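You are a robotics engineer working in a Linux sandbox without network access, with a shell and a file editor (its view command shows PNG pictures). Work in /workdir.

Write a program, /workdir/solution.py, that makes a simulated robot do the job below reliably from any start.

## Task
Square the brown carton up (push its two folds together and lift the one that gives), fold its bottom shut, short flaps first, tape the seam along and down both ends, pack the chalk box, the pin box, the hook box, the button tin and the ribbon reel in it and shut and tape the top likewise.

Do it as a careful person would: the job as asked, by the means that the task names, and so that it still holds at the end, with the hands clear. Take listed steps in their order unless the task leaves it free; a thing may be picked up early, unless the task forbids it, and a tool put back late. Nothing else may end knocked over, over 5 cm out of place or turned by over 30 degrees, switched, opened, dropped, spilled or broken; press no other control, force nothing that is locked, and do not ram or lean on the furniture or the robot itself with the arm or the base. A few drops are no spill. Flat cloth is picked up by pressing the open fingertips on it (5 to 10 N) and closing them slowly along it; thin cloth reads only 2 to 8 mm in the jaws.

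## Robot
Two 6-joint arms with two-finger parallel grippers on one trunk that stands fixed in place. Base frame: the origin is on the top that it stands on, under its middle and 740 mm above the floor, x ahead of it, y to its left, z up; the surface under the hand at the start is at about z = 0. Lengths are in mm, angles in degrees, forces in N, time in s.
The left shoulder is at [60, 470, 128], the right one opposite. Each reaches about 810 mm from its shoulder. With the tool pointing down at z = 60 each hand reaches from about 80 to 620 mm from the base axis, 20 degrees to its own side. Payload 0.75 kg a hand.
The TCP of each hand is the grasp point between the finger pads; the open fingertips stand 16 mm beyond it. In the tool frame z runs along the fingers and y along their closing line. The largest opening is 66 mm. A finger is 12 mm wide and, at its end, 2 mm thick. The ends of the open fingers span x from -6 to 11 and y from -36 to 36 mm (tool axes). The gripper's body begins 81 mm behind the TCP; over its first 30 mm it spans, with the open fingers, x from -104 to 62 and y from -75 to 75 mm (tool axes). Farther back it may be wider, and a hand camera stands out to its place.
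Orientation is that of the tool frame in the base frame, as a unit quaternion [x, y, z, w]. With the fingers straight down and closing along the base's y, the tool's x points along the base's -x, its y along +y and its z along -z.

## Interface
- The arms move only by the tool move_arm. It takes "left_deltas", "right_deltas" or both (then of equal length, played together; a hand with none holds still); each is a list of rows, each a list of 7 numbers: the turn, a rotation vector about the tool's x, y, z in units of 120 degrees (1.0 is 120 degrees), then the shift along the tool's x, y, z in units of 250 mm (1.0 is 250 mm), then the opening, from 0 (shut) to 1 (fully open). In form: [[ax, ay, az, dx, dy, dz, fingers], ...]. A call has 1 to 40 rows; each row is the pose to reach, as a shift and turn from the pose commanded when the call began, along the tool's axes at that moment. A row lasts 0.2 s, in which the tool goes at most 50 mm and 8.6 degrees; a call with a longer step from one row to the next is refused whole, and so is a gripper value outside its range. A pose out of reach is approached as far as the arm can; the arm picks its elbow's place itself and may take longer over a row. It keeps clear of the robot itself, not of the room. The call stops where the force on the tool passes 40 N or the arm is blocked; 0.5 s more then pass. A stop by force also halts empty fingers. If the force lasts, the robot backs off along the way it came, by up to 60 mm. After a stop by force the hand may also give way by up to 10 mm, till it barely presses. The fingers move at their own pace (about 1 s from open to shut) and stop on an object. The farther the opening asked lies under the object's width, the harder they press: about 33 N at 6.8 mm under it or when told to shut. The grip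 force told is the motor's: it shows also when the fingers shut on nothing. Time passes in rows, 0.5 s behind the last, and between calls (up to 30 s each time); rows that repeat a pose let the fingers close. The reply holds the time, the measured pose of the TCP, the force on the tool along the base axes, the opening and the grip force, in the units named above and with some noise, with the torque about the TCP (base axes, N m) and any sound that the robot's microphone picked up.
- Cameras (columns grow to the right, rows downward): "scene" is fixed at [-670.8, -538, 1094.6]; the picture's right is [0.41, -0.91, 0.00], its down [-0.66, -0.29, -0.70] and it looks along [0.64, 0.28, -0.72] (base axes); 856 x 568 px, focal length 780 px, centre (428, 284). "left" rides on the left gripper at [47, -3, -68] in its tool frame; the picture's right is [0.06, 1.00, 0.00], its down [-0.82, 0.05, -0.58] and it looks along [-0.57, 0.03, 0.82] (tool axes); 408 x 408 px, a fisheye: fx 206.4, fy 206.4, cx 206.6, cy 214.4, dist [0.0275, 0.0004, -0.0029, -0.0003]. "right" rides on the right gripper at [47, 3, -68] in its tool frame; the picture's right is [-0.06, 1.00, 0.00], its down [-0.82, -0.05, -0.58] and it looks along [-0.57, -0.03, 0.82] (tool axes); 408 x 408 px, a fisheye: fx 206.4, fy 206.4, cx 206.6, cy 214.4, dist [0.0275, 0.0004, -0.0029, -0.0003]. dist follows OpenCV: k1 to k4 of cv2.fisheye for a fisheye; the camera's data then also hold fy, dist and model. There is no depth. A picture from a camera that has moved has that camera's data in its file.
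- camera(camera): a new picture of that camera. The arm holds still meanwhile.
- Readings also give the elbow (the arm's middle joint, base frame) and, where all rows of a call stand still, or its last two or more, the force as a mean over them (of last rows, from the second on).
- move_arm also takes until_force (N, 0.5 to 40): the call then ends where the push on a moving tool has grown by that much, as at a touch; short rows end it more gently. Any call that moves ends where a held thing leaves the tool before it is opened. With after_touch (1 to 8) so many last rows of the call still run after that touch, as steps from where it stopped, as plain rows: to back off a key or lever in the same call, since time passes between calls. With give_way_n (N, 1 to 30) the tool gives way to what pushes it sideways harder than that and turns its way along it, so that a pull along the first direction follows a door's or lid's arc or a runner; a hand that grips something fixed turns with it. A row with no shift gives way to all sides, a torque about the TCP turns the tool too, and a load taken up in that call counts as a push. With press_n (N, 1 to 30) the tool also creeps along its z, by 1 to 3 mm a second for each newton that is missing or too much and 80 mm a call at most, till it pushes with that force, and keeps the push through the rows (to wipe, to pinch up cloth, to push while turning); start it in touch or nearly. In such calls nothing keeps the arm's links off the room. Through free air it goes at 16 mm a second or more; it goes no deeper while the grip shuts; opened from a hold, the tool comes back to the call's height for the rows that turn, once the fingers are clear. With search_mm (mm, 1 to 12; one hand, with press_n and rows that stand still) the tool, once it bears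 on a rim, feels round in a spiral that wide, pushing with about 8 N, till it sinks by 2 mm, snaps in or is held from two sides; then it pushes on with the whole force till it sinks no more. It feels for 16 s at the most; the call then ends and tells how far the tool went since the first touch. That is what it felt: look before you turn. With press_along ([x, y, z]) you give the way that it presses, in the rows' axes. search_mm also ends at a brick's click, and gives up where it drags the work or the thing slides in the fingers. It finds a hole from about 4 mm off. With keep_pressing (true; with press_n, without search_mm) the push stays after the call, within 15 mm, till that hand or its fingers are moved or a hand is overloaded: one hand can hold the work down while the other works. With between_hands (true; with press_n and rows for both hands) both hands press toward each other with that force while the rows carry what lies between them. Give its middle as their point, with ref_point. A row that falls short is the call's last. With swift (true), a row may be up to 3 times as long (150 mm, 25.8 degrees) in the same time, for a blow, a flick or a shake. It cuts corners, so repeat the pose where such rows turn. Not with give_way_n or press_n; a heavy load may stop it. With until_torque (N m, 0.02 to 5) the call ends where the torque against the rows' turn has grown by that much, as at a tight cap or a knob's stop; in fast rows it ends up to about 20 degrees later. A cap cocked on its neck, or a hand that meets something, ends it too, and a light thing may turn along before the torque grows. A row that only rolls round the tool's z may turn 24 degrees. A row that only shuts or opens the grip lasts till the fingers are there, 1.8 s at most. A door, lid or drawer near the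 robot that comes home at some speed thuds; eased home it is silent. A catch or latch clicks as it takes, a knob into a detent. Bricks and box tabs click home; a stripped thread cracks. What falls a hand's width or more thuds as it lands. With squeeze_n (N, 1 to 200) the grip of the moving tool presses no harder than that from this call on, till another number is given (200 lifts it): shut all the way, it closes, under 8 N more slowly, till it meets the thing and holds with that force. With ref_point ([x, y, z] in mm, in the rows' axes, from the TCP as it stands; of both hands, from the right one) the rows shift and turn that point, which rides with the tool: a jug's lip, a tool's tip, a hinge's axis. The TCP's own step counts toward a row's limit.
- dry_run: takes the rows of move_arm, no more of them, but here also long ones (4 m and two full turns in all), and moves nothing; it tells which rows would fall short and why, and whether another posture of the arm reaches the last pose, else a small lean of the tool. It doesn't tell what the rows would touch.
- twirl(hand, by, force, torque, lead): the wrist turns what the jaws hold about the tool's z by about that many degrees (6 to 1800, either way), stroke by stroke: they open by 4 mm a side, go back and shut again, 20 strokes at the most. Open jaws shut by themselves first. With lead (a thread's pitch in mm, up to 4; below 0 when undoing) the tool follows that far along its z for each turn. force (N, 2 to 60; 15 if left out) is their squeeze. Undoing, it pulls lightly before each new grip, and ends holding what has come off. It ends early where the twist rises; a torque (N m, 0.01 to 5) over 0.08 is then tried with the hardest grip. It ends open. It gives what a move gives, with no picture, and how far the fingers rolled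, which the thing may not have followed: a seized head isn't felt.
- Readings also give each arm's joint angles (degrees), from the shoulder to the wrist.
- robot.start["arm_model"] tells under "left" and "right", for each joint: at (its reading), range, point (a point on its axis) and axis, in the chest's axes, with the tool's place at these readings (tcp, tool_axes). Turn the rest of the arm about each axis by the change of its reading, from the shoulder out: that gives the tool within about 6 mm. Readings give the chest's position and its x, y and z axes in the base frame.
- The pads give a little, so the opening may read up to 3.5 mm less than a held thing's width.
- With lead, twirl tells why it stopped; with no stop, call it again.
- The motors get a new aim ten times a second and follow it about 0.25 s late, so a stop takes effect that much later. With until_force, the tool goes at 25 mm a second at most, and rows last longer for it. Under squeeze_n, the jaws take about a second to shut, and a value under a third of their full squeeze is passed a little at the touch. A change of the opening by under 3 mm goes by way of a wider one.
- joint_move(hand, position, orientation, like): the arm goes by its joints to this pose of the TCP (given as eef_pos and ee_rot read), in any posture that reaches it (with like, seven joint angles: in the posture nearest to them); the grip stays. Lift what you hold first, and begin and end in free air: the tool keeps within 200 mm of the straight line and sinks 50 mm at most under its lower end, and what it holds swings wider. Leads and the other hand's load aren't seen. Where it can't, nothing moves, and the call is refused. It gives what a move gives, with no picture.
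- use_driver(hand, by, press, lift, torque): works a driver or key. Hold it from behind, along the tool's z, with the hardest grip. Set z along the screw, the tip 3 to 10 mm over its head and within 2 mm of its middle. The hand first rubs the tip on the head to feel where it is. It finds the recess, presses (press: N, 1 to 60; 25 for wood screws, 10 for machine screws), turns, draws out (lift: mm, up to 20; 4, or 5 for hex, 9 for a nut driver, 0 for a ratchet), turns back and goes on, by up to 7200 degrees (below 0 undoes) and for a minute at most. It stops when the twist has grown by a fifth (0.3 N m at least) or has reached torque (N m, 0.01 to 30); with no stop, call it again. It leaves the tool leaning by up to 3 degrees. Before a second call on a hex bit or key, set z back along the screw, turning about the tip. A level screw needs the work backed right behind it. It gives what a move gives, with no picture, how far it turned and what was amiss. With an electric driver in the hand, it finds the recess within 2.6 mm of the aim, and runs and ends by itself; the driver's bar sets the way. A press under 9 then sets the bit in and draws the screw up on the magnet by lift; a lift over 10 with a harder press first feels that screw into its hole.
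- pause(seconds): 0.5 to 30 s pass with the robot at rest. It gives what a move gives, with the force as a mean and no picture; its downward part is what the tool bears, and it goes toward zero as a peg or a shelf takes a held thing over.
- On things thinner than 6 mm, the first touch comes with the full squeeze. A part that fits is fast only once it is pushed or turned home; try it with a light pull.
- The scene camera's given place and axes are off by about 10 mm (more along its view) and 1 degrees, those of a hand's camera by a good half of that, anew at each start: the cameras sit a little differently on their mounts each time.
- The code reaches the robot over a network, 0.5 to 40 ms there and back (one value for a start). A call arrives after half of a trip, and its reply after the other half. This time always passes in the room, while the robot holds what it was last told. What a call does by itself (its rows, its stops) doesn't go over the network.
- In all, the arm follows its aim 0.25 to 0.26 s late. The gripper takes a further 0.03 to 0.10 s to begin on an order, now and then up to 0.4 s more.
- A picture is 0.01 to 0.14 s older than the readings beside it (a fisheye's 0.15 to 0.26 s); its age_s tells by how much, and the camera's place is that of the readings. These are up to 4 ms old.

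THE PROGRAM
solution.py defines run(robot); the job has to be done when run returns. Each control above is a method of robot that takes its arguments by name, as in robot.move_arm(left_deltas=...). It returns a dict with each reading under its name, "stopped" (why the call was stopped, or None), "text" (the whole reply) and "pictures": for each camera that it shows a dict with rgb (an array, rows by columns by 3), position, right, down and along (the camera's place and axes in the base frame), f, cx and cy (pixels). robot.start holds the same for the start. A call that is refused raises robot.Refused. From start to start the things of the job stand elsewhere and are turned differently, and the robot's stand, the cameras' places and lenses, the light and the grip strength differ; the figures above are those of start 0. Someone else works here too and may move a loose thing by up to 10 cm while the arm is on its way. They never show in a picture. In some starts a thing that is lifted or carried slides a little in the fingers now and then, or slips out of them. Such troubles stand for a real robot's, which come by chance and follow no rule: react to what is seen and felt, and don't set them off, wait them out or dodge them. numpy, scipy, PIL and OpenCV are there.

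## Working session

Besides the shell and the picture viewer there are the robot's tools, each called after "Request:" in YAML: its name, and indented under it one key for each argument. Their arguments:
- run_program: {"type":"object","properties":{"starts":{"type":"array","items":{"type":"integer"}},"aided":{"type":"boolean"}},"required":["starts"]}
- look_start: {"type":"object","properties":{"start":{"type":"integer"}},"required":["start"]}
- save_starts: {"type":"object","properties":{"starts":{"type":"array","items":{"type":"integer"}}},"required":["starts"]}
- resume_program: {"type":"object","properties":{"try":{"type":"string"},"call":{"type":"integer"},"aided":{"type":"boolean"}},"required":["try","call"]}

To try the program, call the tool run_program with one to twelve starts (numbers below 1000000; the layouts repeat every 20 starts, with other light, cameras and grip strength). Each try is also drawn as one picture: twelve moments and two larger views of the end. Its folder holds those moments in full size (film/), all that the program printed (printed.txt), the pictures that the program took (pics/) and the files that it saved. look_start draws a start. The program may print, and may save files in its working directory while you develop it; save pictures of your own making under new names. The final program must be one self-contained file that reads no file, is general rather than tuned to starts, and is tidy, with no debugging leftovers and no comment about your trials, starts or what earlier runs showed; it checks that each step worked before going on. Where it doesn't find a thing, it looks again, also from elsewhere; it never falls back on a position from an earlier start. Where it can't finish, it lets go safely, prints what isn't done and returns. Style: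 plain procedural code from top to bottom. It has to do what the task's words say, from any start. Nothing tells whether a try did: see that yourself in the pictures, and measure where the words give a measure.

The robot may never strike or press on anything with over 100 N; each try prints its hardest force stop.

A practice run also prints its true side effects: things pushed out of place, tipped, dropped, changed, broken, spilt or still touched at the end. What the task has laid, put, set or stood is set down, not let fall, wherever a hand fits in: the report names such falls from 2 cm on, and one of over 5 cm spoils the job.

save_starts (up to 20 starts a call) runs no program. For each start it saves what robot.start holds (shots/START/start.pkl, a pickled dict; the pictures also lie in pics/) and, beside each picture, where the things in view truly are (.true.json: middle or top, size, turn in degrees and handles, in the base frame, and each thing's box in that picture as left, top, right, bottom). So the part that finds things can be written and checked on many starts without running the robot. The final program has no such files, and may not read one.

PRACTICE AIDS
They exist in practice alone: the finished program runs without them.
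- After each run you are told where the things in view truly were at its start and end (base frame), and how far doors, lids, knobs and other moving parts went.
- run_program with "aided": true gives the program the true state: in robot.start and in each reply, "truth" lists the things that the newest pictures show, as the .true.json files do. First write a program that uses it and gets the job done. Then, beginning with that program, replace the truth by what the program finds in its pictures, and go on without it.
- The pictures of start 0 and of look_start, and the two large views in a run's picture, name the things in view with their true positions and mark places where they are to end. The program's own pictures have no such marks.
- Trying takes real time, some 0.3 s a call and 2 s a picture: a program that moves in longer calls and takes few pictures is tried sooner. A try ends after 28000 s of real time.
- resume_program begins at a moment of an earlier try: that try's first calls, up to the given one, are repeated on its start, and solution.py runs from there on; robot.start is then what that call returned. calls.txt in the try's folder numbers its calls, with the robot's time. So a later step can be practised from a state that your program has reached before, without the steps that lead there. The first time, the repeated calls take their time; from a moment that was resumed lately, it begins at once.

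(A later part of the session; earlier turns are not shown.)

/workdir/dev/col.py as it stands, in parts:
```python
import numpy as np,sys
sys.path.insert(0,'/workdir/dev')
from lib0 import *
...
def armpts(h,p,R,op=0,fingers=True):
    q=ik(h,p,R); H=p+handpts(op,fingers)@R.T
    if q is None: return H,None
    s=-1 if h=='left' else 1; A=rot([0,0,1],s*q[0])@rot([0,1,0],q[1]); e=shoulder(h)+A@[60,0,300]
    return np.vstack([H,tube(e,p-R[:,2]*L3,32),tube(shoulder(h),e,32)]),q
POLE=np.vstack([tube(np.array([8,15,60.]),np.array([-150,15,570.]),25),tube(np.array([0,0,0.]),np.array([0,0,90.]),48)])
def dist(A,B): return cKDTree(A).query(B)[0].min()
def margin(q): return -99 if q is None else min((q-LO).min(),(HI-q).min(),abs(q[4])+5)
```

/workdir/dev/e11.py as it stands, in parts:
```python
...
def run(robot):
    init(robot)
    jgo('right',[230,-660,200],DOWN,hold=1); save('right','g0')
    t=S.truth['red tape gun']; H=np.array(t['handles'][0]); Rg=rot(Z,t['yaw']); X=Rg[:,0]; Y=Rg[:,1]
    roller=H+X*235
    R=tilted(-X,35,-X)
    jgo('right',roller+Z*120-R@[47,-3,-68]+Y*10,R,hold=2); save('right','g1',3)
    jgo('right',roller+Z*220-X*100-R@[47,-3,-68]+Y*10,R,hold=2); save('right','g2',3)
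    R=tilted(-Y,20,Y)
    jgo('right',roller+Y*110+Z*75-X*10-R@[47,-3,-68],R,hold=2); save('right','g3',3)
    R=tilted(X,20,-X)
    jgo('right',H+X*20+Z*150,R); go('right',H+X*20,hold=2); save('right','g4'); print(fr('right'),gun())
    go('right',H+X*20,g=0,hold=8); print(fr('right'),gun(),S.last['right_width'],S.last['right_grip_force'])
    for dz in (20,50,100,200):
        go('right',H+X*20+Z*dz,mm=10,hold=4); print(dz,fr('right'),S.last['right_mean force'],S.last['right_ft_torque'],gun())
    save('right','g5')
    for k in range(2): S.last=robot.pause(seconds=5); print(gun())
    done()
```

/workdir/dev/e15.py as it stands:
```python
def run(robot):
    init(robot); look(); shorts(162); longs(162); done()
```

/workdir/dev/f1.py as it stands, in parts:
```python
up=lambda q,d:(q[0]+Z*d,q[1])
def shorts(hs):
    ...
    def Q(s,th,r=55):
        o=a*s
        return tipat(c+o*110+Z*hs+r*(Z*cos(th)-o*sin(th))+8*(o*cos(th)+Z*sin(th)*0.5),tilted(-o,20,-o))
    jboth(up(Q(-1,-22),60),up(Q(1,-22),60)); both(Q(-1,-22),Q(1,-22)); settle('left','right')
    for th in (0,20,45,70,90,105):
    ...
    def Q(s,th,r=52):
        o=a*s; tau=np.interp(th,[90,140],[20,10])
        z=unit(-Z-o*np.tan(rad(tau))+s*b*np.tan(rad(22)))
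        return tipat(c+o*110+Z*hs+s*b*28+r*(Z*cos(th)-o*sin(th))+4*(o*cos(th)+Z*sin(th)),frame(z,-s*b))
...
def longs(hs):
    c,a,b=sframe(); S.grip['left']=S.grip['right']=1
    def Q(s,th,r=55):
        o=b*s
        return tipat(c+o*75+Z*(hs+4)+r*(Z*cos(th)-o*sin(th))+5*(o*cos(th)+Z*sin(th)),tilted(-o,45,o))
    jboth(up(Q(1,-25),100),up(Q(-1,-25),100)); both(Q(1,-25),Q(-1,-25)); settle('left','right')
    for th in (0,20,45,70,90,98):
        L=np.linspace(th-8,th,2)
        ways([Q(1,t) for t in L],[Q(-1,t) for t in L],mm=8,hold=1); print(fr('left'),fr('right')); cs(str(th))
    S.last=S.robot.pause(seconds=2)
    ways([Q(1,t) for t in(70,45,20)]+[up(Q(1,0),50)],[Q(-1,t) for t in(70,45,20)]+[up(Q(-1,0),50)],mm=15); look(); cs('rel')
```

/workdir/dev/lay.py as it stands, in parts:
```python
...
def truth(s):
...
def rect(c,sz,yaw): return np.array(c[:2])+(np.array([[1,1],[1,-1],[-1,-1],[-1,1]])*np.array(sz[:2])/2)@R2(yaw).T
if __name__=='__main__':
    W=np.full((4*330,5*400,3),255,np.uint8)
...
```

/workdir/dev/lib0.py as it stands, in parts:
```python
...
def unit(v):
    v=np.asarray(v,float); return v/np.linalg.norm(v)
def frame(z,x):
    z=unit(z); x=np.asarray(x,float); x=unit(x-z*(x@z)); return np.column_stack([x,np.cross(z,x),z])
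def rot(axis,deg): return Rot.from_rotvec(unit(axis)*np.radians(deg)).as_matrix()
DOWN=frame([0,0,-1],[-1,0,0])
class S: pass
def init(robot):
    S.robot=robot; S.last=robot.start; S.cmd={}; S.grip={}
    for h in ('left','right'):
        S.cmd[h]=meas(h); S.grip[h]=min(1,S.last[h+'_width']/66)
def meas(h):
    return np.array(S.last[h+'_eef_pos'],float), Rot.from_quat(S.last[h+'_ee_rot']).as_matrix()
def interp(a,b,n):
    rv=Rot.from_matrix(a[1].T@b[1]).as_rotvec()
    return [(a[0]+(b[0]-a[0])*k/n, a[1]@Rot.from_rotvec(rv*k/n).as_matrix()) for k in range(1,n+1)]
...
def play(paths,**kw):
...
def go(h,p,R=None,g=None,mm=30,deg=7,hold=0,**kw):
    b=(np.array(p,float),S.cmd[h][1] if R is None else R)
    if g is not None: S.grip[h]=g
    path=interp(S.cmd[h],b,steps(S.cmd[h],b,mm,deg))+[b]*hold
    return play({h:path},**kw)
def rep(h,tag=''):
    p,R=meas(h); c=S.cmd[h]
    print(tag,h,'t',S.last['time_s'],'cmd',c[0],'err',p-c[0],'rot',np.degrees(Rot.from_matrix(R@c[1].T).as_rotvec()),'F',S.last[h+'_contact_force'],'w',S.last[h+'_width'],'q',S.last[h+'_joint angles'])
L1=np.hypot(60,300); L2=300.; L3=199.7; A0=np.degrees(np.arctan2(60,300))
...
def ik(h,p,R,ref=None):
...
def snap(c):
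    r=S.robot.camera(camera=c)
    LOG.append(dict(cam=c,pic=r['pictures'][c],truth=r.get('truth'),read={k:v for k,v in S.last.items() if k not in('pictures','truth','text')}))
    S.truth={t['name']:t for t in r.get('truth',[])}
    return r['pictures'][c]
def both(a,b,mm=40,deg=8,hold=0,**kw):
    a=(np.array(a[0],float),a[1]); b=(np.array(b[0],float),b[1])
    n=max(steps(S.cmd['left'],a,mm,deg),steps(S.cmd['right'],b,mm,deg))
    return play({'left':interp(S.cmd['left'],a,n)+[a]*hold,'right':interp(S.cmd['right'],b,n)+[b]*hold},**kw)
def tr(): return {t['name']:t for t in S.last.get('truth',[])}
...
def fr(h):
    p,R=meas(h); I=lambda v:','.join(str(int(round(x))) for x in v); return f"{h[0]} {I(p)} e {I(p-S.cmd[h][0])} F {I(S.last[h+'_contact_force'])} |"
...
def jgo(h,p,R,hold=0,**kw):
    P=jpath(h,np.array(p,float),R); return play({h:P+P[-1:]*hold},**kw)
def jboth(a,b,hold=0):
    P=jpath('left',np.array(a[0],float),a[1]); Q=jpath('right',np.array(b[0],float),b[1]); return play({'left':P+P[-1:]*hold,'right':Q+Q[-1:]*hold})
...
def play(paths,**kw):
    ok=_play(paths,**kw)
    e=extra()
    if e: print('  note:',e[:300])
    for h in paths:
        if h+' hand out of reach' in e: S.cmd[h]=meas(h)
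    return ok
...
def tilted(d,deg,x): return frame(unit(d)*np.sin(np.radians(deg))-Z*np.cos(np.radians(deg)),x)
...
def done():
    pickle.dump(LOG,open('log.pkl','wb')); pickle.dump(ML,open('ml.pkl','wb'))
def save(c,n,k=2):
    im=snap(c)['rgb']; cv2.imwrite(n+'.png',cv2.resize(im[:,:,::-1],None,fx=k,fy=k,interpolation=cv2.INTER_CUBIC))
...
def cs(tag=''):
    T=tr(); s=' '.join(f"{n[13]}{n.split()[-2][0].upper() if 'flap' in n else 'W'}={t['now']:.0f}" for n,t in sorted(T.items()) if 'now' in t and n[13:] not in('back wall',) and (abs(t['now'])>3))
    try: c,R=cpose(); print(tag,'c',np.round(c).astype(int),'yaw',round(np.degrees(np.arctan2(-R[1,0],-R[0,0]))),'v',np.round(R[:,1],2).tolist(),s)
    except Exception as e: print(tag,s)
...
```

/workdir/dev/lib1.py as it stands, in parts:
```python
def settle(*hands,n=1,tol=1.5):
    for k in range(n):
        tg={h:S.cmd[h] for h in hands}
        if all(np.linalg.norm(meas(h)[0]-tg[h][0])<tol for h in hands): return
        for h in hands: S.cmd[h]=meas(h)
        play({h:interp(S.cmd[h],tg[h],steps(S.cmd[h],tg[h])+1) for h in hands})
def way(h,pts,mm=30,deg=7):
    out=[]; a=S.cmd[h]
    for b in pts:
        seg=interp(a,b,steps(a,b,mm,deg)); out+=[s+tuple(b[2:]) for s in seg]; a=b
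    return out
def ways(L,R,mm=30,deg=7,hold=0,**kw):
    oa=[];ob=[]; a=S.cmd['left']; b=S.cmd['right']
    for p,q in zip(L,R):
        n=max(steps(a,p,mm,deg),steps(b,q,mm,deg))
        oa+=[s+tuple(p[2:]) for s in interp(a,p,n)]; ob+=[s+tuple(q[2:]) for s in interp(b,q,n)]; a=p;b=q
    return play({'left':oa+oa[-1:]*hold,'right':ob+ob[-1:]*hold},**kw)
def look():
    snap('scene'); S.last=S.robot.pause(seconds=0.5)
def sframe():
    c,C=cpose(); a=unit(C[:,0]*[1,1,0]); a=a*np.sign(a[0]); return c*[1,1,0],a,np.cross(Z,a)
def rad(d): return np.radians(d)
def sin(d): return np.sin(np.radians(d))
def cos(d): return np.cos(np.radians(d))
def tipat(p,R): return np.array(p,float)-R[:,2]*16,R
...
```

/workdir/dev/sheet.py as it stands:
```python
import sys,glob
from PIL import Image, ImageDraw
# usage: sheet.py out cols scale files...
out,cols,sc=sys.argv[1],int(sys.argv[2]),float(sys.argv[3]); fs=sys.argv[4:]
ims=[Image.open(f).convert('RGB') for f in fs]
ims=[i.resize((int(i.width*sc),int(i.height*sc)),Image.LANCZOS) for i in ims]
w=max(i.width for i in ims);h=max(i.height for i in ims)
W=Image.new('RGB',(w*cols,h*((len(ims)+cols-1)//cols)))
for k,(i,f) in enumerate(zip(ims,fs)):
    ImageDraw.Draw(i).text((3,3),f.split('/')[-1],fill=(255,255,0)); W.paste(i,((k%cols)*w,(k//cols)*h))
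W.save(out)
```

```bash
cd /workdir; cat > dev/fake.py <<'E'
"""kinematic stand-in: python3 dev/fake.py runs/NNN  (state = last ml.pkl entry); reports reach, limits, hand-hand and pole clearance per call"""
import sys,pickle,numpy as np
sys.path.insert(0,'/workdir/dev')
import col
from col import *
class Fake:
    class Refused(Exception): pass
    def __init__(s,read):
        s.r=dict(read); s.n=0
        s.p={h:(np.array(read[h+'_eef_pos']),Rot.from_quat(read[h+'_ee_rot']).as_matrix()) for h in('left','right')}
        s.g={h:read[h+'_width'] for h in s.p}; s.start=s.rep()
    def rep(s):
        r=dict(s.r); r.update(stopped=None,text='',pictures={c:{'rgb':np.zeros((9,9,3),np.uint8)} for c in('scene','left','right')})
        for h,(p,R) in s.p.items():
            r[h+'_eef_pos']=list(p); r[h+'_ee_rot']=list(Rot.from_matrix(R).as_quat()); q=ik(h,p,R); r[h+'_width']=s.g[h]; r[h+'_mean force']=[0,0,0]
            if q is not None: r[h+'_joint angles']=list(q[:2])+[0]+list(q[2:])
        return r
    def camera(s,camera): return s.rep()
    def pause(s,seconds): return s.rep()
    def move_arm(s,**k):
        s.n+=1; p0=dict(s.p); w=dict(hh=999,pole=999,left=999,right=999); n=len(k.get('left_deltas') or k['right_deltas'])
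        for i in range(n):
            for h in s.p:
                if h+'_deltas' in k:
                    r=np.array(k[h+'_deltas'][i]); p,R=p0[h]; s.p[h]=(p+R@r[3:6]*250,R@Rot.from_rotvec(np.radians(r[:3]*120)).as_matrix()); s.g[h]=r[6]*66
            if i%2 and i<n-1: continue
            A={h:armpts(h,*s.p[h],s.g[h]) for h in s.p}
            w['hh']=min(w['hh'],dist(A['left'][0],A['right'][0]))
            for h in s.p: w['pole']=min(w['pole'],dist(A[h][0],POLE)); w[h]=min(w[h],margin(A[h][1]))
        if w['hh']<22 or w['pole']<20 or min(w['left'],w['right'])<6: print('!! call',s.n,{k:round(v) for k,v in w.items()},{h:np.round(s.p[h][0]) for h in s.p})
        return s.rep()
if __name__=='__main__':
    import runpy,os,builtins
    src=sys.argv[1]
    ml=pickle.load(open(src+'/ml.pkl','rb')) if os.path.exists(src+'/ml.pkl') else None
    read=ml[int(sys.argv[2]) if len(sys.argv)>2 else -1]['read']
    g=runpy.run_path('/workdir/solution.py',init_globals={'print':lambda *a,**k:None}); os.chdir('/tmp')
    f=Fake(read); g['run'](f); print('calls',f.n)
E
python3 - <<'E'
s=open('dev/f1.py').read()
s=s.replace("tilted(-o,20,-o))\n    jboth(up(Q(-1,-22),60),up(Q(1,-22),60))","tilted(-o,np.interp(th,[0,80],[10,25]),-o))\n    jboth(up(Q(-1,-22),45),up(Q(1,-22),45))")
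s=s.replace("jboth(up(Q(1,-25),100),up(Q(-1,-25),100))","jboth(up(Q(1,-25),60),up(Q(-1,-25),60))")
open('dev/f1.py','w').write(s)
E
cat dev/lib0.py dev/lib1.py dev/f1.py dev/e15.py > solution.py; python3 dev/fake.py runs/031_start11
```

```text
!! call 18 {'hh': 4, 'pole': 155, 'left': 42, 'right': 50} {'left': array([275.,  59., 285.]), 'right': array([ 150., -132.,  285.])}
calls 26
```

```bash
cd /workdir; python3 - <<'E'
s=open('dev/f1.py').read()
s=s.replace("    jboth(up(Q(1,-25),60)","    both(up((S.cmd['left'][0]+b*90,S.cmd['left'][1]),10),up((S.cmd['right'][0]-b*90,S.cmd['right'][1]),10))\n    jboth(up(Q(1,-25),60)")
open('dev/f1.py','w').write(s)
E
cat dev/lib0.py dev/lib1.py dev/f1.py dev/e15.py > solution.py; python3 dev/fake.py runs/031_start11
```

```text
calls 27
```

Request:
resume_program:
  try: "runs/032_start11"
  call: 58
  aided: true

```text
start 11: the program ran to its end; ended at 155 s after 40 calls; force stops 5, the hardest at 62 N; side effects: pk goods was pushed out of place; carton back bottom is still touched; carton front bottom is still touched; picture: runs/034_start11/film.png
truly, at the start (base frame, mm): brown carton middle [138.0, -253.0, 2.0], turned -92.0 degrees; chalk box middle [188.0, 60.0, 26.0], turned 87.0 degrees; brown carton inside top [99.0, -251.0, 79.0], turned -92.0 degrees; pin box middle [282.0, 242.0, 23.0], turned 95.0 degrees; hook box middle [284.0, 142.0, 25.0], turned 91.0 degrees; button tin middle [184.0, 246.0, 26.0], turned 91.0 degrees; ribbon reel middle [184.0, 154.0, 26.0], turned 81.0 degrees; carton leaflet middle [470.0, -345.0, 133.0], turned -90.0 degrees; trimmings board middle [234.0, 153.0, 6.0], turned 91.0 degrees; brown carton front top flap middle [222.0, -256.0, 2.0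], turned to 0.0 degrees (shut 90.0, open 0.0); brown carton left top flap middle [220.0, -221.0, 8.0], turned to 0.0 degrees (shut 90.0, open 0.0); brown carton back top flap middle [216.0, -406.0, 11.0], turned to 0.0 degrees (shut 90.0, open 0.0); brown carton left wall middle [140.0, -217.0, 8.0], turned to 2.0 degrees (shut 90.0, open 0.0); brown carton back wall middle [132.0, -402.0, 11.0], turned to 178.0 degrees (shut 90.0, open 0.0); green t-shirt middle [633.0, 4.0, 29.0]; purple shorts middle [465.0, 284.0, 22.0]
truly, at the end (base frame, mm): brown carton middle [252.0, 58.0, 121.0], turned 159.0 degrees; chalk box middle [170.0, 171.0, 26.0], turned 87.0 degrees; brown carton inside top [224.0, -13.0, 161.0], turned 159.0 degrees; pin box middle [265.0, 352.0, 23.0], turned 94.0 degrees; hook box middle [266.0, 253.0, 25.0], turned 90.0 degrees; button tin middle [167.0, 357.0, 26.0], turned 91.0 degrees; ribbon reel middle [166.0, 265.0, 26.0], turned 81.0 degrees; brown carton back bottom flap middle [199.0, -80.0, 206.0], turned to 7.5 degrees (shut 90.0, open 0.0); brown carton front bottom flap middle [250.0, 54.0, 205.0], turned to 7.7 degrees (shut 90.0, open 0.0); brown carton back wall middle [197.0, -85.0, 122.0], turned to 90.2 degrees (shut 90.0, open 0.0); brown carton right bottom flap middle [153.0, 14.0, 176.0], turned to 70.3 degrees (shut 90.0, open 0.0); brown carton left bottom flap middle [295.0, -40.0, 175.0], turned to 72.5 degrees (shut 90.0, open 0.0); brown carton right wall middle [120.0, 26.0, 122.0], turned to 89.8 degrees (shut 90.0, open 0.0); brown carton left wall middle [329.0, -53.0, 122.0], turned to 89.8 degrees (shut 90.0, open 0.0); brown carton back top flap middle [196.0, -86.0, 38.0], turned to -0.4 degrees (shut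 90.0, open 0.0); brown carton front top flap middle [251.0, 55.0, 38.0], turned to 3.9 degrees (shut 90.0, open 0.0)
truly, parts that move: brown carton front top flap turns from 90 (shut) to 0 (open) degrees: 0 at the start, 0 to 4.9 on the way, 3.9 at the end; brown carton left top flap turns from 90 (shut) to 0 (open) degrees: 0 at the start, 0 to 0 on the way, -0 at the end; brown carton back top flap turns from 90 (shut) to 0 (open) degrees: 0 at the start, -2.4 to 0 on the way, -0.4 at the end; brown carton left wall turns from 90 (shut) to 0 (open) degrees: 2 at the start, 2 to 89.8 on the way, 89.8 at the end; brown carton back wall turns from 90 (shut) to 0 (open) degrees: 178 at the start, 90.2 to 178 on the way, 90.2 at the end; brown carton back bottom flap turns from 90 (shut) to 0 (open) degrees: -1.3 at the start, -3.2 to 7.8 on the way, 7.5 at the end; brown carton right bottom flap turns from 90 (shut) to 0 (open) degrees: -0 at the start, -0 to 123.2 on the way, 70.3 at the end; brown carton left bottom flap turns from 90 (shut) to 0 (open) degrees: -0.3 at the start, -0.3 to 128.2 on the way, 72.5 at the end
8 -25 121] yaw -18 v [-0.0, -0.0, -1.0] lB=91 lW=87 rB=85 rW=87
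rel c [196 -24 122] yaw -20 v [-0.0, -0.0, -1.0] lB=45 lW=87 rB=43 rW=87
l 123,-21,210 e -2,1,12 F 0,0,3 | r 275,-28,201 e 8,-3,4 F 4,4,3 |
70 c [196 -23 122] yaw -20 v [0.0, -0.0, -1.0] lB=67 lW=87 rB=59 rW=87
l 129,-23,194 e 0,0,13 F -1,1,5 | r 272,-27,192 e 9,-3,12 F 2,0,8 |
90 c [196 -23 121] yaw -19 v [-0.0, -0.0, -1.0] lB=77 lW=87 rB=75 rW=87
l 132,-24,176 e 4,-1,13 F 2,0,4 | r 270,-26,172 e 6,-2,10 F 2,1,4 |
110 c [196 -22 121] yaw -19 v [0.0, 0.0, -1.0] lB=102 lW=87 rB=94 rW=87
l 129,-22,160 e 7,-2,14 F 2,-1,5 | r 268,-25,158 e -2,2,11 F 0,2,4 |
130 c [194 -21 121] yaw -19 v [-0.0, -0.0, -1.0] lB=118 lW=87 rB=109 rW=87
l 123,-19,149 e 9,-1,13 F 2,0,3 | r 274,-26,152 e -5,4,16 F -2,1,4 |
145 c [193 -20 121] yaw -20 v [-0.0, -0.0, -1.0] lB=127 lW=87 rB=122 rW=87
rel c [193 -21 122] yaw -20 v [-0.0, -0.0, -1.0] lB=72 lW=87 rB=69 rW=87
l 223,68,226 e -2,3,-6 F -2,3,0 | r 163,-108,224 e 0,-2,-8 F 0,-3,-2 |
0 c [195 -18 122] yaw -20 v [-0.0, -0.0, -1.0] lB=72 lW=87 rB=69 rW=87
l 227,61,226 e 9,14,-5 F -3,30,8 | r 177,-101,224 e 8,-12,-6 F -5,-30,5 |
20 c [204 -17 121] yaw -19 v [-0.0, 0.0, -1.0] bB=8 fB=9 lB=73 lW=90 rB=70 rW=90
STOPPED stopped in row 3 (right hand): the force on the tool passed its limit at 44 N (the readings are from after the
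l 233,64,227 e 0,0,0 F 0,4,1 | r 182,-99,224 e 0,0,0 F 0,-3,2 |
45 c [209 -16 122] yaw -19 v [0.0, -0.0, -1.0] bB=7 fB=8 fT=3 lB=72 lW=90 rB=70 rW=90
STOPPED stopped in row 5 (left hand): the force on the tool passed its limit at 50 N (the readings are from after the 
l 236,64,228 e 0,0,0 F -2,6,2 | r 185,-98,224 e 0,0,0 F -1,-5,3 |
70 c [212 -15 121] yaw -19 v [-0.0, -0.0, -1.0] bB=7 fB=8 fT=3 lB=72 lW=90 rB=70 rW=90
STOPPED stopped in row 5 (left hand): the force on the tool passed its limit at 45 N (the readings are from after the 
l 243,66,228 e 0,0,0 F 0,3,0 | r 190,-97,224 e 0,0,0 F 0,-4,2 |
90 c [218 -14 121] yaw -20 v [-0.0, -0.0, -1.0] bB=7 fB=8 fT=4 lB=72 lW=90 rB=70 rW=90
STOPPED stopped in row 5 (left hand): the force on the tool passed its limit at 56 N (the readings are from after the 
l 247,66,229 e 0,0,0 F 0,3,2 | r 192,-96,224 e 0,0,0 F 0,-3,2 |
98 c [222 -13 121] yaw -21 v [-0.0, -0.0, -1.0] bB=8 fB=8 fT=5 lB=72 lW=90 rB=70 rW=90
STOPPED stopped in row 4 (left hand): the force on the tool passed its limit at 62 N (the readings are from after the 
rel c [225 -13 122] yaw -21 v [0.0, -0.0, -1.0] bB=8 fB=8 fT=4 lB=72 lW=90 rB=70 rW=90
```

```bash
cd /workdir; head -14 runs/034_start11/printed.txt | cut -c1-200;  python3 dev/sheet.py dev/a.png 3 0.7 runs/034_start11/film/0[1-9]*.png
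```

```text
l 87,17,239 e -4,4,7 F 0,4,-3 | r 322,-70,233 e 4,-2,0 F 5,5,2 |
0 c [202 -28 122] yaw -17 v [0.0, 0.0, -1.0] lW=89 rW=89
l 96,10,242 e -12,4,11 F -3,2,0 | r 311,-68,232 e 10,-6,1 F 8,4,3 |
20 c [201 -28 122] yaw -17 v [-0.0, -0.0, -1.0] lB=12 lW=88 rB=13 rW=88
l 113,2,231 e -14,2,12 F -4,1,2 | r 296,-63,221 e 14,-8,3 F 8,3,4 |
45 c [200 -28 122] yaw -17 v [-0.0, -0.0, -1.0] lB=32 lW=88 rB=32 rW=88
l 131,-4,211 e -10,1,12 F -4,0,2 | r 278,-55,204 e 10,-5,5 F 7,3,5 |
70 c [199 -26 121] yaw -18 v [-0.0, -0.0, -1.0] lB=60 lW=87 rB=56 rW=86
l 138,-6,196 e -8,1,16 F -2,0,8 | r 274,-54,196 e 11,-6,15 F 6,0,13 |
90 c [198 -26 121] yaw -18 v [0.0, 0.0, -1.0] bB=-3 fB=-3 lB=71 lW=86 rB=71 rW=86
l 141,-6,183 e -6,1,17 F -3,0,12 | r 271,-53,183 e 9,-5,17 F 3,-1,8 |
105 c [198 -25 121] yaw -18 v [-0.0, -0.0, -1.0] lB=91 lW=87 rB=85 rW=87
rel c [196 -24 122] yaw -20 v [-0.0, -0.0, -1.0] lB=45 lW=87 rB=43 rW=87
l 123,-21,210 e -2,1,12 F 0,0,3 | r 275,-28,201 e 8,-3,4 F 4,4,3 |
```

View /workdir/dev/a.png

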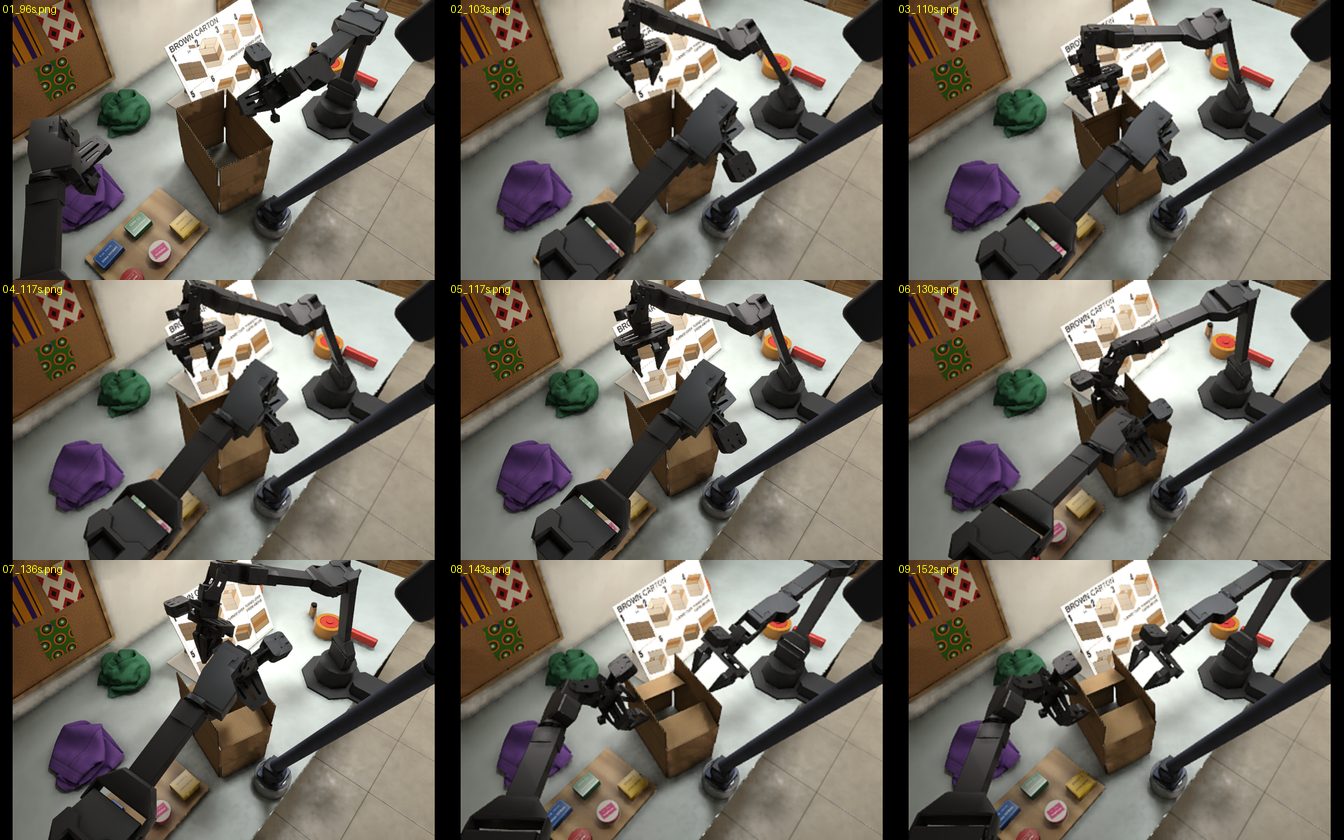

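```bash
cd /workdir
sed -n '59,80p' runs/034_start11/calls.txt | tr '\n' ';'
cat > dev/e16.py <<'E'
def run(robot):
    init(robot); look(); hs=162
    c,a,b=sframe(); S.grip['left']=S.grip['right']=0
    def Q(s,th,r=50):
        o=a*s; tau=np.interp(th,[90,150],[20,4])
        z=unit(-Z-o*np.tan(rad(tau))+s*b*np.tan(rad(24)))
        return tipat(c+o*110+Z*hs+s*b*30+r*(Z*cos(th)-o*sin(th))+3*(o*cos(th)+Z*sin(th)),frame(z,-s*b))
    jboth(up(Q(-1,35),50),up(Q(1,35),50)); both(Q(-1,35),Q(1,35)); settle('left','right')
    for hold in (1,10,30):
        L=range(70,131,15)
        ways([Q(-1,t) for t in L],[Q(1,t) for t in L],mm=8,hold=1); cs('130')
        if hold==1: settle('left','right'); cs('130s')
        for th in (140,150,160):
            both(Q(-1,th),Q(1,th),mm=8,hold=1); print(fr('left'),fr('right')); cs(str(th))
        S.last=S.robot.pause(seconds=hold)
        ways([Q(-1,135),Q(-1,110),up(Q(-1,70),20)],[Q(1,135),Q(1,110),up(Q(1,70),20)],mm=15); cs('rel'); S.last=S.robot.pause(seconds=5); cs('rel5')
    done()
E
cat dev/lib0.py dev/lib1.py dev/f1.py dev/e16.py > solution.py; python3 dev/fake.py runs/034_start11 9
```

```text
59 96.2 s camera;60 97.2 s pause;61 103.2 s move_arm;62 104.2 s move_arm;63 105.1 s move_arm;64 106.7 s move_arm;65 108.2 s move_arm;66 109.8 s move_arm;67 111.3 s move_arm;68 112.8 s move_arm;69 114.2 s move_arm;70 116.9 s move_arm;71 117.0 s camera;72 118.0 s pause;73 121.3 s move_arm;74 122.2 s move_arm;75 123.2 s move_arm;76 124.9 s move_arm;77 126.2 s move_arm;78 127.6 s move_arm;79 128.9 s move_arm;80 130.3 s move_arm;!! call 3 {'hh': 22, 'pole': 50, 'left': 54, 'right': 55} {'left': array([120., -21., 147.]), 'right': array([272., -26., 147.])}
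!! call 8 {'hh': 22, 'pole': 56, 'left': 54, 'right': 56} {'left': array([120., -21., 147.]), 'right': array([272., -26., 147.])}
!! call 13 {'hh': 22, 'pole': 56, 'left': 54, 'right': 56} {'left': array([120., -21., 147.]), 'right': array([272., -26., 147.])}
calls 17
```

Request:
resume_program:
  try: "runs/034_start11"
  call: 70
  aided: true

```text
start 11: the program ran to its end; ended at 209 s after 27 calls; force stops 0; side effects: pk goods was pushed out of place; picture: runs/035_start11/film.png
truly, at the start (base frame, mm): brown carton middle [138.0, -253.0, 2.0], turned -92.0 degrees; chalk box middle [188.0, 60.0, 26.0], turned 87.0 degrees; brown carton inside top [99.0, -251.0, 79.0], turned -92.0 degrees; pin box middle [282.0, 242.0, 23.0], turned 95.0 degrees; hook box middle [284.0, 142.0, 25.0], turned 91.0 degrees; button tin middle [184.0, 246.0, 26.0], turned 91.0 degrees; ribbon reel middle [184.0, 154.0, 26.0], turned 81.0 degrees; carton leaflet middle [470.0, -345.0, 133.0], turned -90.0 degrees; trimmings board middle [234.0, 153.0, 6.0], turned 91.0 degrees; brown carton front top flap middle [222.0, -256.0, 2.0], turned to 0.0 degrees (shut 90.0, open 0.0); brown carton left top flap middle [220.0, -221.0, 8.0], turned to 0.0 degrees (shut 90.0, open 0.0); brown carton back top flap middle [216.0, -406.0, 11.0], turned to 0.0 degrees (shut 90.0, open 0.0); brown carton left wall middle [140.0, -217.0, 8.0], turned to 2.0 degrees (shut 90.0, open 0.0); brown carton back wall middle [132.0, -402.0, 11.0], turned to 178.0 degrees (shut 90.0, open 0.0); green t-shirt middle [633.0, 4.0, 29.0]; purple shorts middle [465.0, 284.0, 22.0]
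truly, at the end (base frame, mm): brown carton middle [220.0, 50.0, 122.0], turned 157.0 degrees; chalk box middle [170.0, 171.0, 26.0], turned 87.0 degrees; brown carton inside top [191.0, -20.0, 161.0], turned 157.0 degrees; pin box middle [265.0, 352.0, 23.0], turned 94.0 degrees; hook box middle [266.0, 253.0, 25.0], turned 90.0 degrees; button tin middle [167.0, 357.0, 26.0], turned 91.0 degrees; ribbon reel middle [166.0, 265.0, 26.0], turned 81.0 degrees; brown carton right bottom flap middle [119.0, 8.0, 159.0], turned to 95.8 degrees (shut 90.0, open 0.0); brown carton left bottom flap middle [257.0, -46.0, 160.0], turned to 94.8 degrees (shut 90.0, open 0.0); brown carton back bottom flap middle [155.0, -90.0, 205.0], turned to -1.3 degrees (shut 90.0, open 0.0); brown carton front bottom flap middle [221.0, 51.0, 205.0], turned to -1.3 degrees (shut 90.0, open 0.0); brown carton right wall middle [85.0, 24.0, 122.0], turned to 87.4 degrees (shut 90.0, open 0.0); brown carton left wall middle [291.0, -63.0, 122.0], turned to 87.4 degrees (shut 90.0, open 0.0); brown carton back wall middle [155.0, -89.0, 122.0], turned to 92.6 degrees (shut 90.0, open 0.0); brown carton right top flap middle [85.0, 24.0, 42.0], turned to -0.0 degrees (shut 90.0, open 0.0); brown carton left top flap middle [291.0, -63.0, 42.0], turned to -0.0 degrees (shut 90.0, open 0.0)
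truly, parts that move: brown carton front top flap turns from 90 (shut) to 0 (open) degrees: 0 at the start, 0 to 0 on the way, 0 at the end; brown carton left top flap turns from 90 (shut) to 0 (open) degrees: 0 at the start, 0 to 0 on the way, -0 at the end; brown carton back top flap turns from 90 (shut) to 0 (open) degrees: 0 at the start, -1.4 to 0 on the way, -1.4 at the end; brown carton left wall turns from 90 (shut) to 0 (open) degrees: 2 at the start, 2 to 89 on the way, 87.4 at the end; brown carton back wall turns from 90 (shut) to 0 (open) degrees: 178 at the start, 91 to 178 on the way, 92.6 at the end; brown carton back bottom flap turns from 90 (shut) to 0 (open) degrees: -1.3 at the start, -2.8 to -1.3 on the way, -1.3 at the end; brown carton right bottom flap turns from 90 (shut) to 0 (open) degrees: -0 at the start, -0 to 148.1 on the way, 95.8 at the end; brown carton left bottom flap turns from 90 (shut) to 0 (open) degrees: -0.3 at the start, -0.3 to 147.7 on the way, 94.8 at the end
130 c [195 -23 121] yaw -20 v [-0.0, -0.0, -1.0] lB=120 lW=87 rB=112 rW=87
130s c [195 -22 121] yaw -20 v [0.0, -0.0, -1.0] lB=124 lW=87 rB=127 rW=87
l 116,-19,139 e 1,1,-1 F 2,0,4 | r 275,-28,143 e -1,-1,2 F -1,3,3 |
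140 c [195 -23 121] yaw -20 v [-0.0, -0.0, -1.0] lB=136 lW=87 rB=138 rW=87
l 112,-17,134 e 3,1,-1 F 2,-1,2 | r 278,-29,139 e -4,0,4 F -2,1,2 |
150 c [195 -22 122] yaw -20 v [-0.0, 0.0, -1.0] lB=141 lW=87 rB=146 rW=87
l 112,-16,130 e 10,-1,0 F 4,-4,8 | r 283,-30,136 e -6,2,5 F -2,1,4 |
160 c [195 -22 122] yaw -20 v [0.0, -0.0, -1.0] lB=148 lW=87 rB=148 rW=87
rel c [189 -21 122] yaw -21 v [-0.0, -0.0, -1.0] lB=84 lW=87 rB=85 rW=87
rel5 c [189 -21 122] yaw -21 v [-0.0, -0.0, -1.0] lB=84 lW=87 rB=85 rW=87
130 c [189 -21 122] yaw -21 v [-0.0, 0.0, -1.0] lB=134 lW=87 rB=127 rW=87
l 114,-19,139 e -1,0,-2 F 1,-1,3 | r 275,-28,142 e -1,-1,2 F 1,3,3 |
140 c [189 -21 121] yaw -21 v [0.0, -0.0, -1.0] lB=140 lW=87 rB=134 rW=87
l 109,-17,133 e 0,0,-2 F 2,-1,3 | r 279,-29,138 e -3,0,3 F -1,3,3 |
150 c [189 -21 121] yaw -21 v [-0.0, -0.0, -1.0] lB=148 lW=87 rB=142 rW=87
l 107,-15,127 e 6,0,-4 F 4,-2,7 | r 279,-28,137 e -10,4,7 F -3,0,6 |
160 c [189 -20 121] yaw -21 v [-0.0, 0.0, -1.0] lB=148 lW=86 rB=148 rW=86
rel c [187 -20 122] yaw -22 v [-0.0, -0.0, -1.0] lB=94 lW=87 rB=95 rW=87
rel5 c [187 -20 122] yaw -22 v [-0.0, -0.0, -1.0] lB=94 lW=87 rB=95 rW=87
130 c [187 -19 122] yaw -22 v [-0.0, 0.0, -1.0] lB=134 lW=87 rB=125 rW=87
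l 113,-19,138 e -2,1,-2 F 1,-2,2 | r 276,-28,142 e 0,-1,2 F -1,2,3 |
140 c [187 -19 121] yaw -22 v [0.0, 0.0, -1.0] lB=143 lW=87 rB=133 rW=87
l 108,-16,132 e -1,1,-3 F 1,0,3 | r 278,-28,138 e -4,2,3 F -1,2,5 |
150 c [187 -19 122] yaw -22 v [-0.0, -0.0, -1.0] lB=147 lW=87 rB=142 rW=87
l 106,-14,126 e 4,1,-5 F 3,-2,5 | r 278,-27,138 e -11,5,7 F -5,0,7 |
160 c [188 -18 121] yaw -22 v [-0.0, -0.0, -1.0] lB=147 lW=87 rB=148 rW=87
rel c [188 -19 122] yaw -23 v [0.0, 0.0, -1.0] lB=95 lW=87 rB=96 rW=87
rel5 c [188 -19 122] yaw -23 v [0.0, 0.0, -1.0] lB=95 lW=87 rB=96 rW=87
```

```bash
cd /workdir
cat > dev/f2.py <<'E'
def longs(hs,c1,yaw1):
    c,a,b=sframe(); S.grip['left']=S.grip['right']=0.85
    yaw0=np.degrees(np.arctan2(a[1],a[0]))
    def Q(s,th,k=1,r=55):
        R=rot(Z,yaw0+(yaw1-yaw0)*k); o=R[:,1]*s
        return tipat(c+(c1-c)*k+R[:,0]*10+o*75+Z*(hs+4)+r*(Z*cos(th)-o*sin(th))+8*(o*cos(th)+Z*sin(th)),tilted(-o,45,o))
    both(up((S.cmd['left'][0]+b*90,S.cmd['left'][1]),10),up((S.cmd['right'][0]-b*90,S.cmd['right'][1]),10))
    jboth(up(Q(1,-25,0),60),up(Q(-1,-25,0),60)); both(Q(1,-25,0),Q(-1,-25,0)); settle('left','right')
    for th,k in ((0,0),(30,0),(35,0.5),(40,1),(70,1),(90,1),(100,1),(110,1)):
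        both(Q(1,th,k),Q(-1,th,k),mm=8,deg=3,hold=1); print(fr('left'),fr('right'),end=''); cs(str(th))
    S.last=S.robot.pause(seconds=8)
    play({'left':way('left',[Q(1,t) for t in(80,60,35)]+[up(Q(1,0),25)],15)}); cs('rel')
    c,a,b=sframe()
    out=-a*cos(25)+b*sin(25); e=a*sin(25)+b*cos(25); R=tilted(-out,30,out); S.grip['left']=0.75
    def H(th,dz=0,r=52): return tipat(c-a*68+b*75+Z*(hs+4+dz)+r*(Z*cos(th)-b*sin(th))+8*(b*cos(th)+Z*sin(th))-e*26,R)
    go('left',S.cmd['left'][0]+b*40-a*40+Z*20); go('left',*up(H(25),20)); settle('left')
    for th,dz in ((45,0),(70,0),(90,0),(90,-10),(90,-20)):
        go('left',*H(th,dz),mm=8,hold=1); print(fr('left'),end=''); cs(str(th))
    go('right',S.cmd['right'][0]+Z*60-b*60); go('right',S.cmd['right'][0]+Z*60-b*100); look(); print(fr('left'),end=''); cs('held')
def gunpose():
    t=tr().get('red tape gun'); return t and {k:v for k,v in t.items() if k not in('name','size','box')}
E
cat > dev/e17.py <<'E'
def run(robot):
    init(robot); S.grip['left']=S.grip['right']=0
    both(up(S.cmd['left'],60),up(S.cmd['right'],60)); look()
    longs(162,np.array([200,-50,0.]),8); save('left','l1'); save('scene','s1',1)
    S.grip['right']=1
    jgo('right',[250,-450,330],DOWN); jgo('right',[230,-660,200],DOWN,hold=1); snap('right')
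    t=S.truth['red tape gun']; H=np.array(t['handles'][0]); Rg=rot(Z,t['yaw']); Xg=Rg[:,0]; print(gunpose())
    R=tilted(Xg,35,-Xg); p=H+Xg*35
    jgo('right',p+Z*120,R); go('right',p+Z*30); settle('right'); go('right',p,hold=1); settle('right'); print(fr('right'))
    go('right',p,g=0,hold=8); print(fr('right'),gunpose(),S.last['right_width'])
    go('right',p+Z*150,mm=15,hold=4); look(); print(fr('right'),meas('right')[1].round(2).tolist(),gunpose()); save('right','g1')
    done()
E
cat dev/lib0.py dev/lib1.py dev/f1.py dev/f2.py dev/e17.py > solution.py; sed -i "s/S.truth\['red tape gun'\]/S.truth.get('red tape gun',dict(handles=[[60,-690,29]],yaw=0))/" solution.py; python3 dev/fake.py runs/035_start11
```

```text
calls 29
```

Request:
resume_program:
  try: "runs/035_start11"
  call: 97
  aided: true

```text
start 11: the program ran to its end; ended at 273 s after 43 calls; force stops 0; side effects: pk goods was pushed out of place; carton back bottom is still touched; carton front bottom is still touched; tape gun is still touched; picture: runs/036_start11/film.png
truly, at the start (base frame, mm): brown carton middle [138.0, -253.0, 2.0], turned -92.0 degrees; chalk box middle [188.0, 60.0, 26.0], turned 87.0 degrees; brown carton inside top [99.0, -251.0, 79.0], turned -92.0 degrees; pin box middle [282.0, 242.0, 23.0], turned 95.0 degrees; hook box middle [284.0, 142.0, 25.0], turned 91.0 degrees; button tin middle [184.0, 246.0, 26.0], turned 91.0 degrees; ribbon reel middle [184.0, 154.0, 26.0], turned 81.0 degrees; carton leaflet middle [470.0, -345.0, 133.0], turned -90.0 degrees; trimmings board middle [234.0, 153.0, 6.0], turned 91.0 degrees; brown carton front top flap middle [222.0, -256.0, 2.0], turned to 0.0 degrees (shut 90.0, open 0.0);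 brown carton left top flap middle [220.0, -221.0, 8.0], turned to 0.0 degrees (shut 90.0, open 0.0); brown carton back top flap middle [216.0, -406.0, 11.0], turned to 0.0 degrees (shut 90.0, open 0.0); brown carton left wall middle [140.0, -217.0, 8.0], turned to 2.0 degrees (shut 90.0, open 0.0); brown carton back wall middle [132.0, -402.0, 11.0], turned to 178.0 degrees (shut 90.0, open 0.0); green t-shirt middle [633.0, 4.0, 29.0]; purple shorts middle [465.0, 284.0, 22.0]
truly, at the end (base frame, mm): brown carton middle [202.0, 26.0, 121.0], turned -176.0 degrees; chalk box middle [170.0, 171.0, 26.0], turned 87.0 degrees; brown carton inside top [208.0, -51.0, 161.0], turned -176.0 degrees; pin box middle [265.0, 352.0, 23.0], turned 94.0 degrees; hook box middle [266.0, 253.0, 25.0], turned 90.0 degrees; brown carton right bottom flap middle [136.0, -55.0, 161.0], turned to 92.6 degrees (shut 90.0, open 0.0); brown carton right wall middle [98.0, -58.0, 121.0], turned to 91.1 degrees (shut 90.0, open 0.0); brown carton front bottom flap middle [205.0, -12.0, 167.0], turned to 90.4 degrees (shut 90.0, open 0.0); red tape gun middle [158.0, -679.0, 140.0], turned 3.0 degrees; brown carton back bottom flap middle [214.0, -89.0, 168.0], turned to 88.0 degrees (shut 90.0, open 0.0); brown carton back wall middle [216.0, -127.0, 121.0], turned to 88.9 degrees (shut 90.0, open 0.0); brown carton right top flap middle [98.0, -58.0, 41.0], turned to -0.0 degrees (shut 90.0, open 0.0); brown carton left bottom flap middle [283.0, -46.0, 162.0], turned to 91.5 degrees (shut 90.0, open 0.0); brown carton front top flap middle [202.0, 28.0, 38.0], turned to -3.3 degrees (shut 90.0, open 0.0); brown carton back top flap middle [216.0, -124.0, 38.0], turned to 5.0 degrees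 (shut 90.0, open 0.0); brown carton left wall middle [321.0, -43.0, 121.0], turned to 91.1 degrees (shut 90.0, open 0.0)
truly, parts that move: brown carton front top flap turns from 90 (shut) to 0 (open) degrees: 0 at the start, -3.6 to 1.8 on the way, -3.3 at the end; brown carton left top flap turns from 90 (shut) to 0 (open) degrees: 0 at the start, 0 to 0 on the way, -0 at the end; brown carton back top flap turns from 90 (shut) to 0 (open) degrees: 0 at the start, -0.8 to 5.4 on the way, 5 at the end; brown carton left wall turns from 90 (shut) to 0 (open) degrees: 2 at the start, 2 to 91.2 on the way, 91.1 at the end; brown carton back wall turns from 90 (shut) to 0 (open) degrees: 178 at the start, 88.8 to 178 on the way, 88.9 at the end; brown carton right bottom flap turns from 90 (shut) to 0 (open) degrees: 42.7 at the start, 42.7 to 148.7 on the way, 92.6 at the end; brown carton left bottom flap turns from 90 (shut) to 0 (open) degrees: 45.7 at the start, 45.7 to 148 on the way, 91.5 at the end; brown carton front bottom flap turns from 90 (shut) to 0 (open) degrees: -1.2 at the start, -1.5 to 90.4 on the way, 90.4 at the end
1,2,-1 | r 158,-112,226 e -1,-2,-7 F -1,-2,-1 |0 c [187 -19 122] yaw -22 v [0.0, 0.0, -1.0] lB=90 lW=87 rB=92 rW=87
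l 225,44,223 e 4,6,-6 F -1,10,0 | r 170,-88,221 e 0,-5,-8 F -2,-9,1 |30 c [191 -18 122] yaw -23 v [-0.0, 0.0, -1.0] bB=24 fB=21 lB=90 lW=87 rB=92 rW=87
l 219,27,218 e 8,2,-9 F 3,5,2 | r 198,-99,221 e 3,-2,-6 F -1,-6,1 |35 c [204 -30 122] yaw -8 v [0.0, 0.0, -1.0] bB=29 fB=34 lB=90 lW=87 rB=92 rW=87
l 206,9,218 e 4,1,-7 F 1,4,3 | r 218,-108,220 e 0,-3,-5 F -3,-7,3 |40 c [208 -48 121] yaw 6 v [-0.0, 0.0, -1.0] bB=37 fB=37 lB=89 lW=88 rB=90 rW=88
l 208,-7,202 e 3,5,-2 F -2,9,4 | r 219,-90,203 e 4,-4,-1 F -1,-8,6 |70 c [208 -46 121] yaw 5 v [-0.0, 0.0, -1.0] bB=68 fB=67 lB=89 lW=91 rB=90 rW=91
l 210,-18,191 e 4,0,6 F 0,3,6 | r 220,-80,189 e 5,-1,4 F 1,-3,7 |90 c [209 -45 121] yaw 4 v [-0.0, 0.0, -1.0] bB=89 fB=82 lB=90 lW=91 rB=90 rW=91
l 206,-22,184 e 1,-4,8 F 0,0,7 | r 217,-75,188 e 3,4,12 F 0,-1,14 |100 c [209 -46 121] yaw 4 v [0.0, 0.0, -1.0] bB=90 fB=90 lB=90 lW=91 rB=90 rW=91
l 207,-23,183 e 1,-6,17 F 0,-1,13 | r 217,-73,187 e 3,7,21 F 2,0,20 |110 c [209 -46 121] yaw 4 v [0.0, 0.0, -1.0] bB=90 fB=90 lB=90 lW=91 rB=91 rW=91
rel c [209 -44 121] yaw 4 v [0.0, -0.0, -1.0] bB=90 fB=53 lB=94 lW=91 rB=93 rW=91
l 118,-28,225 e -3,-1,3 F -1,2,0 |45 c [209 -44 121] yaw 4 v [0.0, -0.0, -1.0] bB=90 fB=53 lB=94 lW=91 rB=93 rW=91
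l 119,-41,207 e -3,1,2 F 0,6,-1 |70 c [209 -46 121] yaw 4 v [0.0, 0.0, -1.0] bB=90 fB=61 lB=94 lW=91 rB=93 rW=91
l 120,-49,196 e -2,-1,8 F -2,2,4 |90 c [209 -49 121] yaw 4 v [-0.0, 0.0, -1.0] bB=90 bT=4 fB=76 lB=94 lW=91 rB=93 rW=91
l 120,-51,188 e -2,-2,10 F -1,0,6 |90 c [209 -49 121] yaw 4 v [0.0, -0.0, -1.0] bB=90 bT=4 fB=85 lB=94 lW=91 rB=93 rW=91
l 120,-52,184 e -3,-4,16 F -4,-1,15 |90 c [209 -50 121] yaw 4 v [0.0, 0.0, -1.0] bB=90 bT=5 fB=90 fT=-3 lB=94 lW=91 rB=93 rW=91
l 120,-52,184 e -2,-4,16 F -2,0,15 |held c [209 -51 121] yaw 4 v [-0.0, 0.0, -1.0] bB=88 bT=5 fB=90 fT=-4 lB=92 lW=91 rB=93 rW=91
{'centre': [160.0, -685.0, 29.0], 'yaw': 0.0, 'tilt': 0, 'foot_top_z': [0.0, 58.0], 'handles': [[66.0, -702.0, 29.0]]}
r 101,-702,29 e 0,0,0 F -1,-1,2 |
r 101,-702,28 e 0,0,-1 F 0,-1,1 | {'centre': [160.0, -686.0, 29.0], 'yaw': 1.0, 'tilt': 0, 'foot_top_z': [0.0, 58.0], 'handles': [[66.0, -704.0, 29.0]]} 22.5
r 100,-698,170 e -1,4,-9 F -1,0,-6 | [[-0.82, 0.0, 0.57], [0.01, 1.0, 0.01], [-0.57, 0.02, -0.82]] {'centre': [158.0, -679.0, 140.0], 'yaw': 3.0, 'tilt': 28, 'foot_top_z': [40.0, 240.0], 'handles': [[76.0, -700.0, 184.0]]}
```

```bash
cd /workdir; python3 - <<'E'
import cv2,numpy as np
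d='runs/036_start11/'
a=[cv2.resize(cv2.imread(d+n),(568,568)) for n in('l1.png','g1.png')]
import glob
f=cv2.imread(sorted(glob.glob(d+'film/*.png'))[-1]); s=cv2.imread(d+'s1.png'); print(f.shape,s.shape)
f=cv2.resize(f,(856,568))
cv2.imwrite('dev/a.png',np.vstack([np.hstack([a[0],s]),np.hstack([a[1],f])]))
E
```

```text
(400, 640, 3) (568, 856, 3)
```

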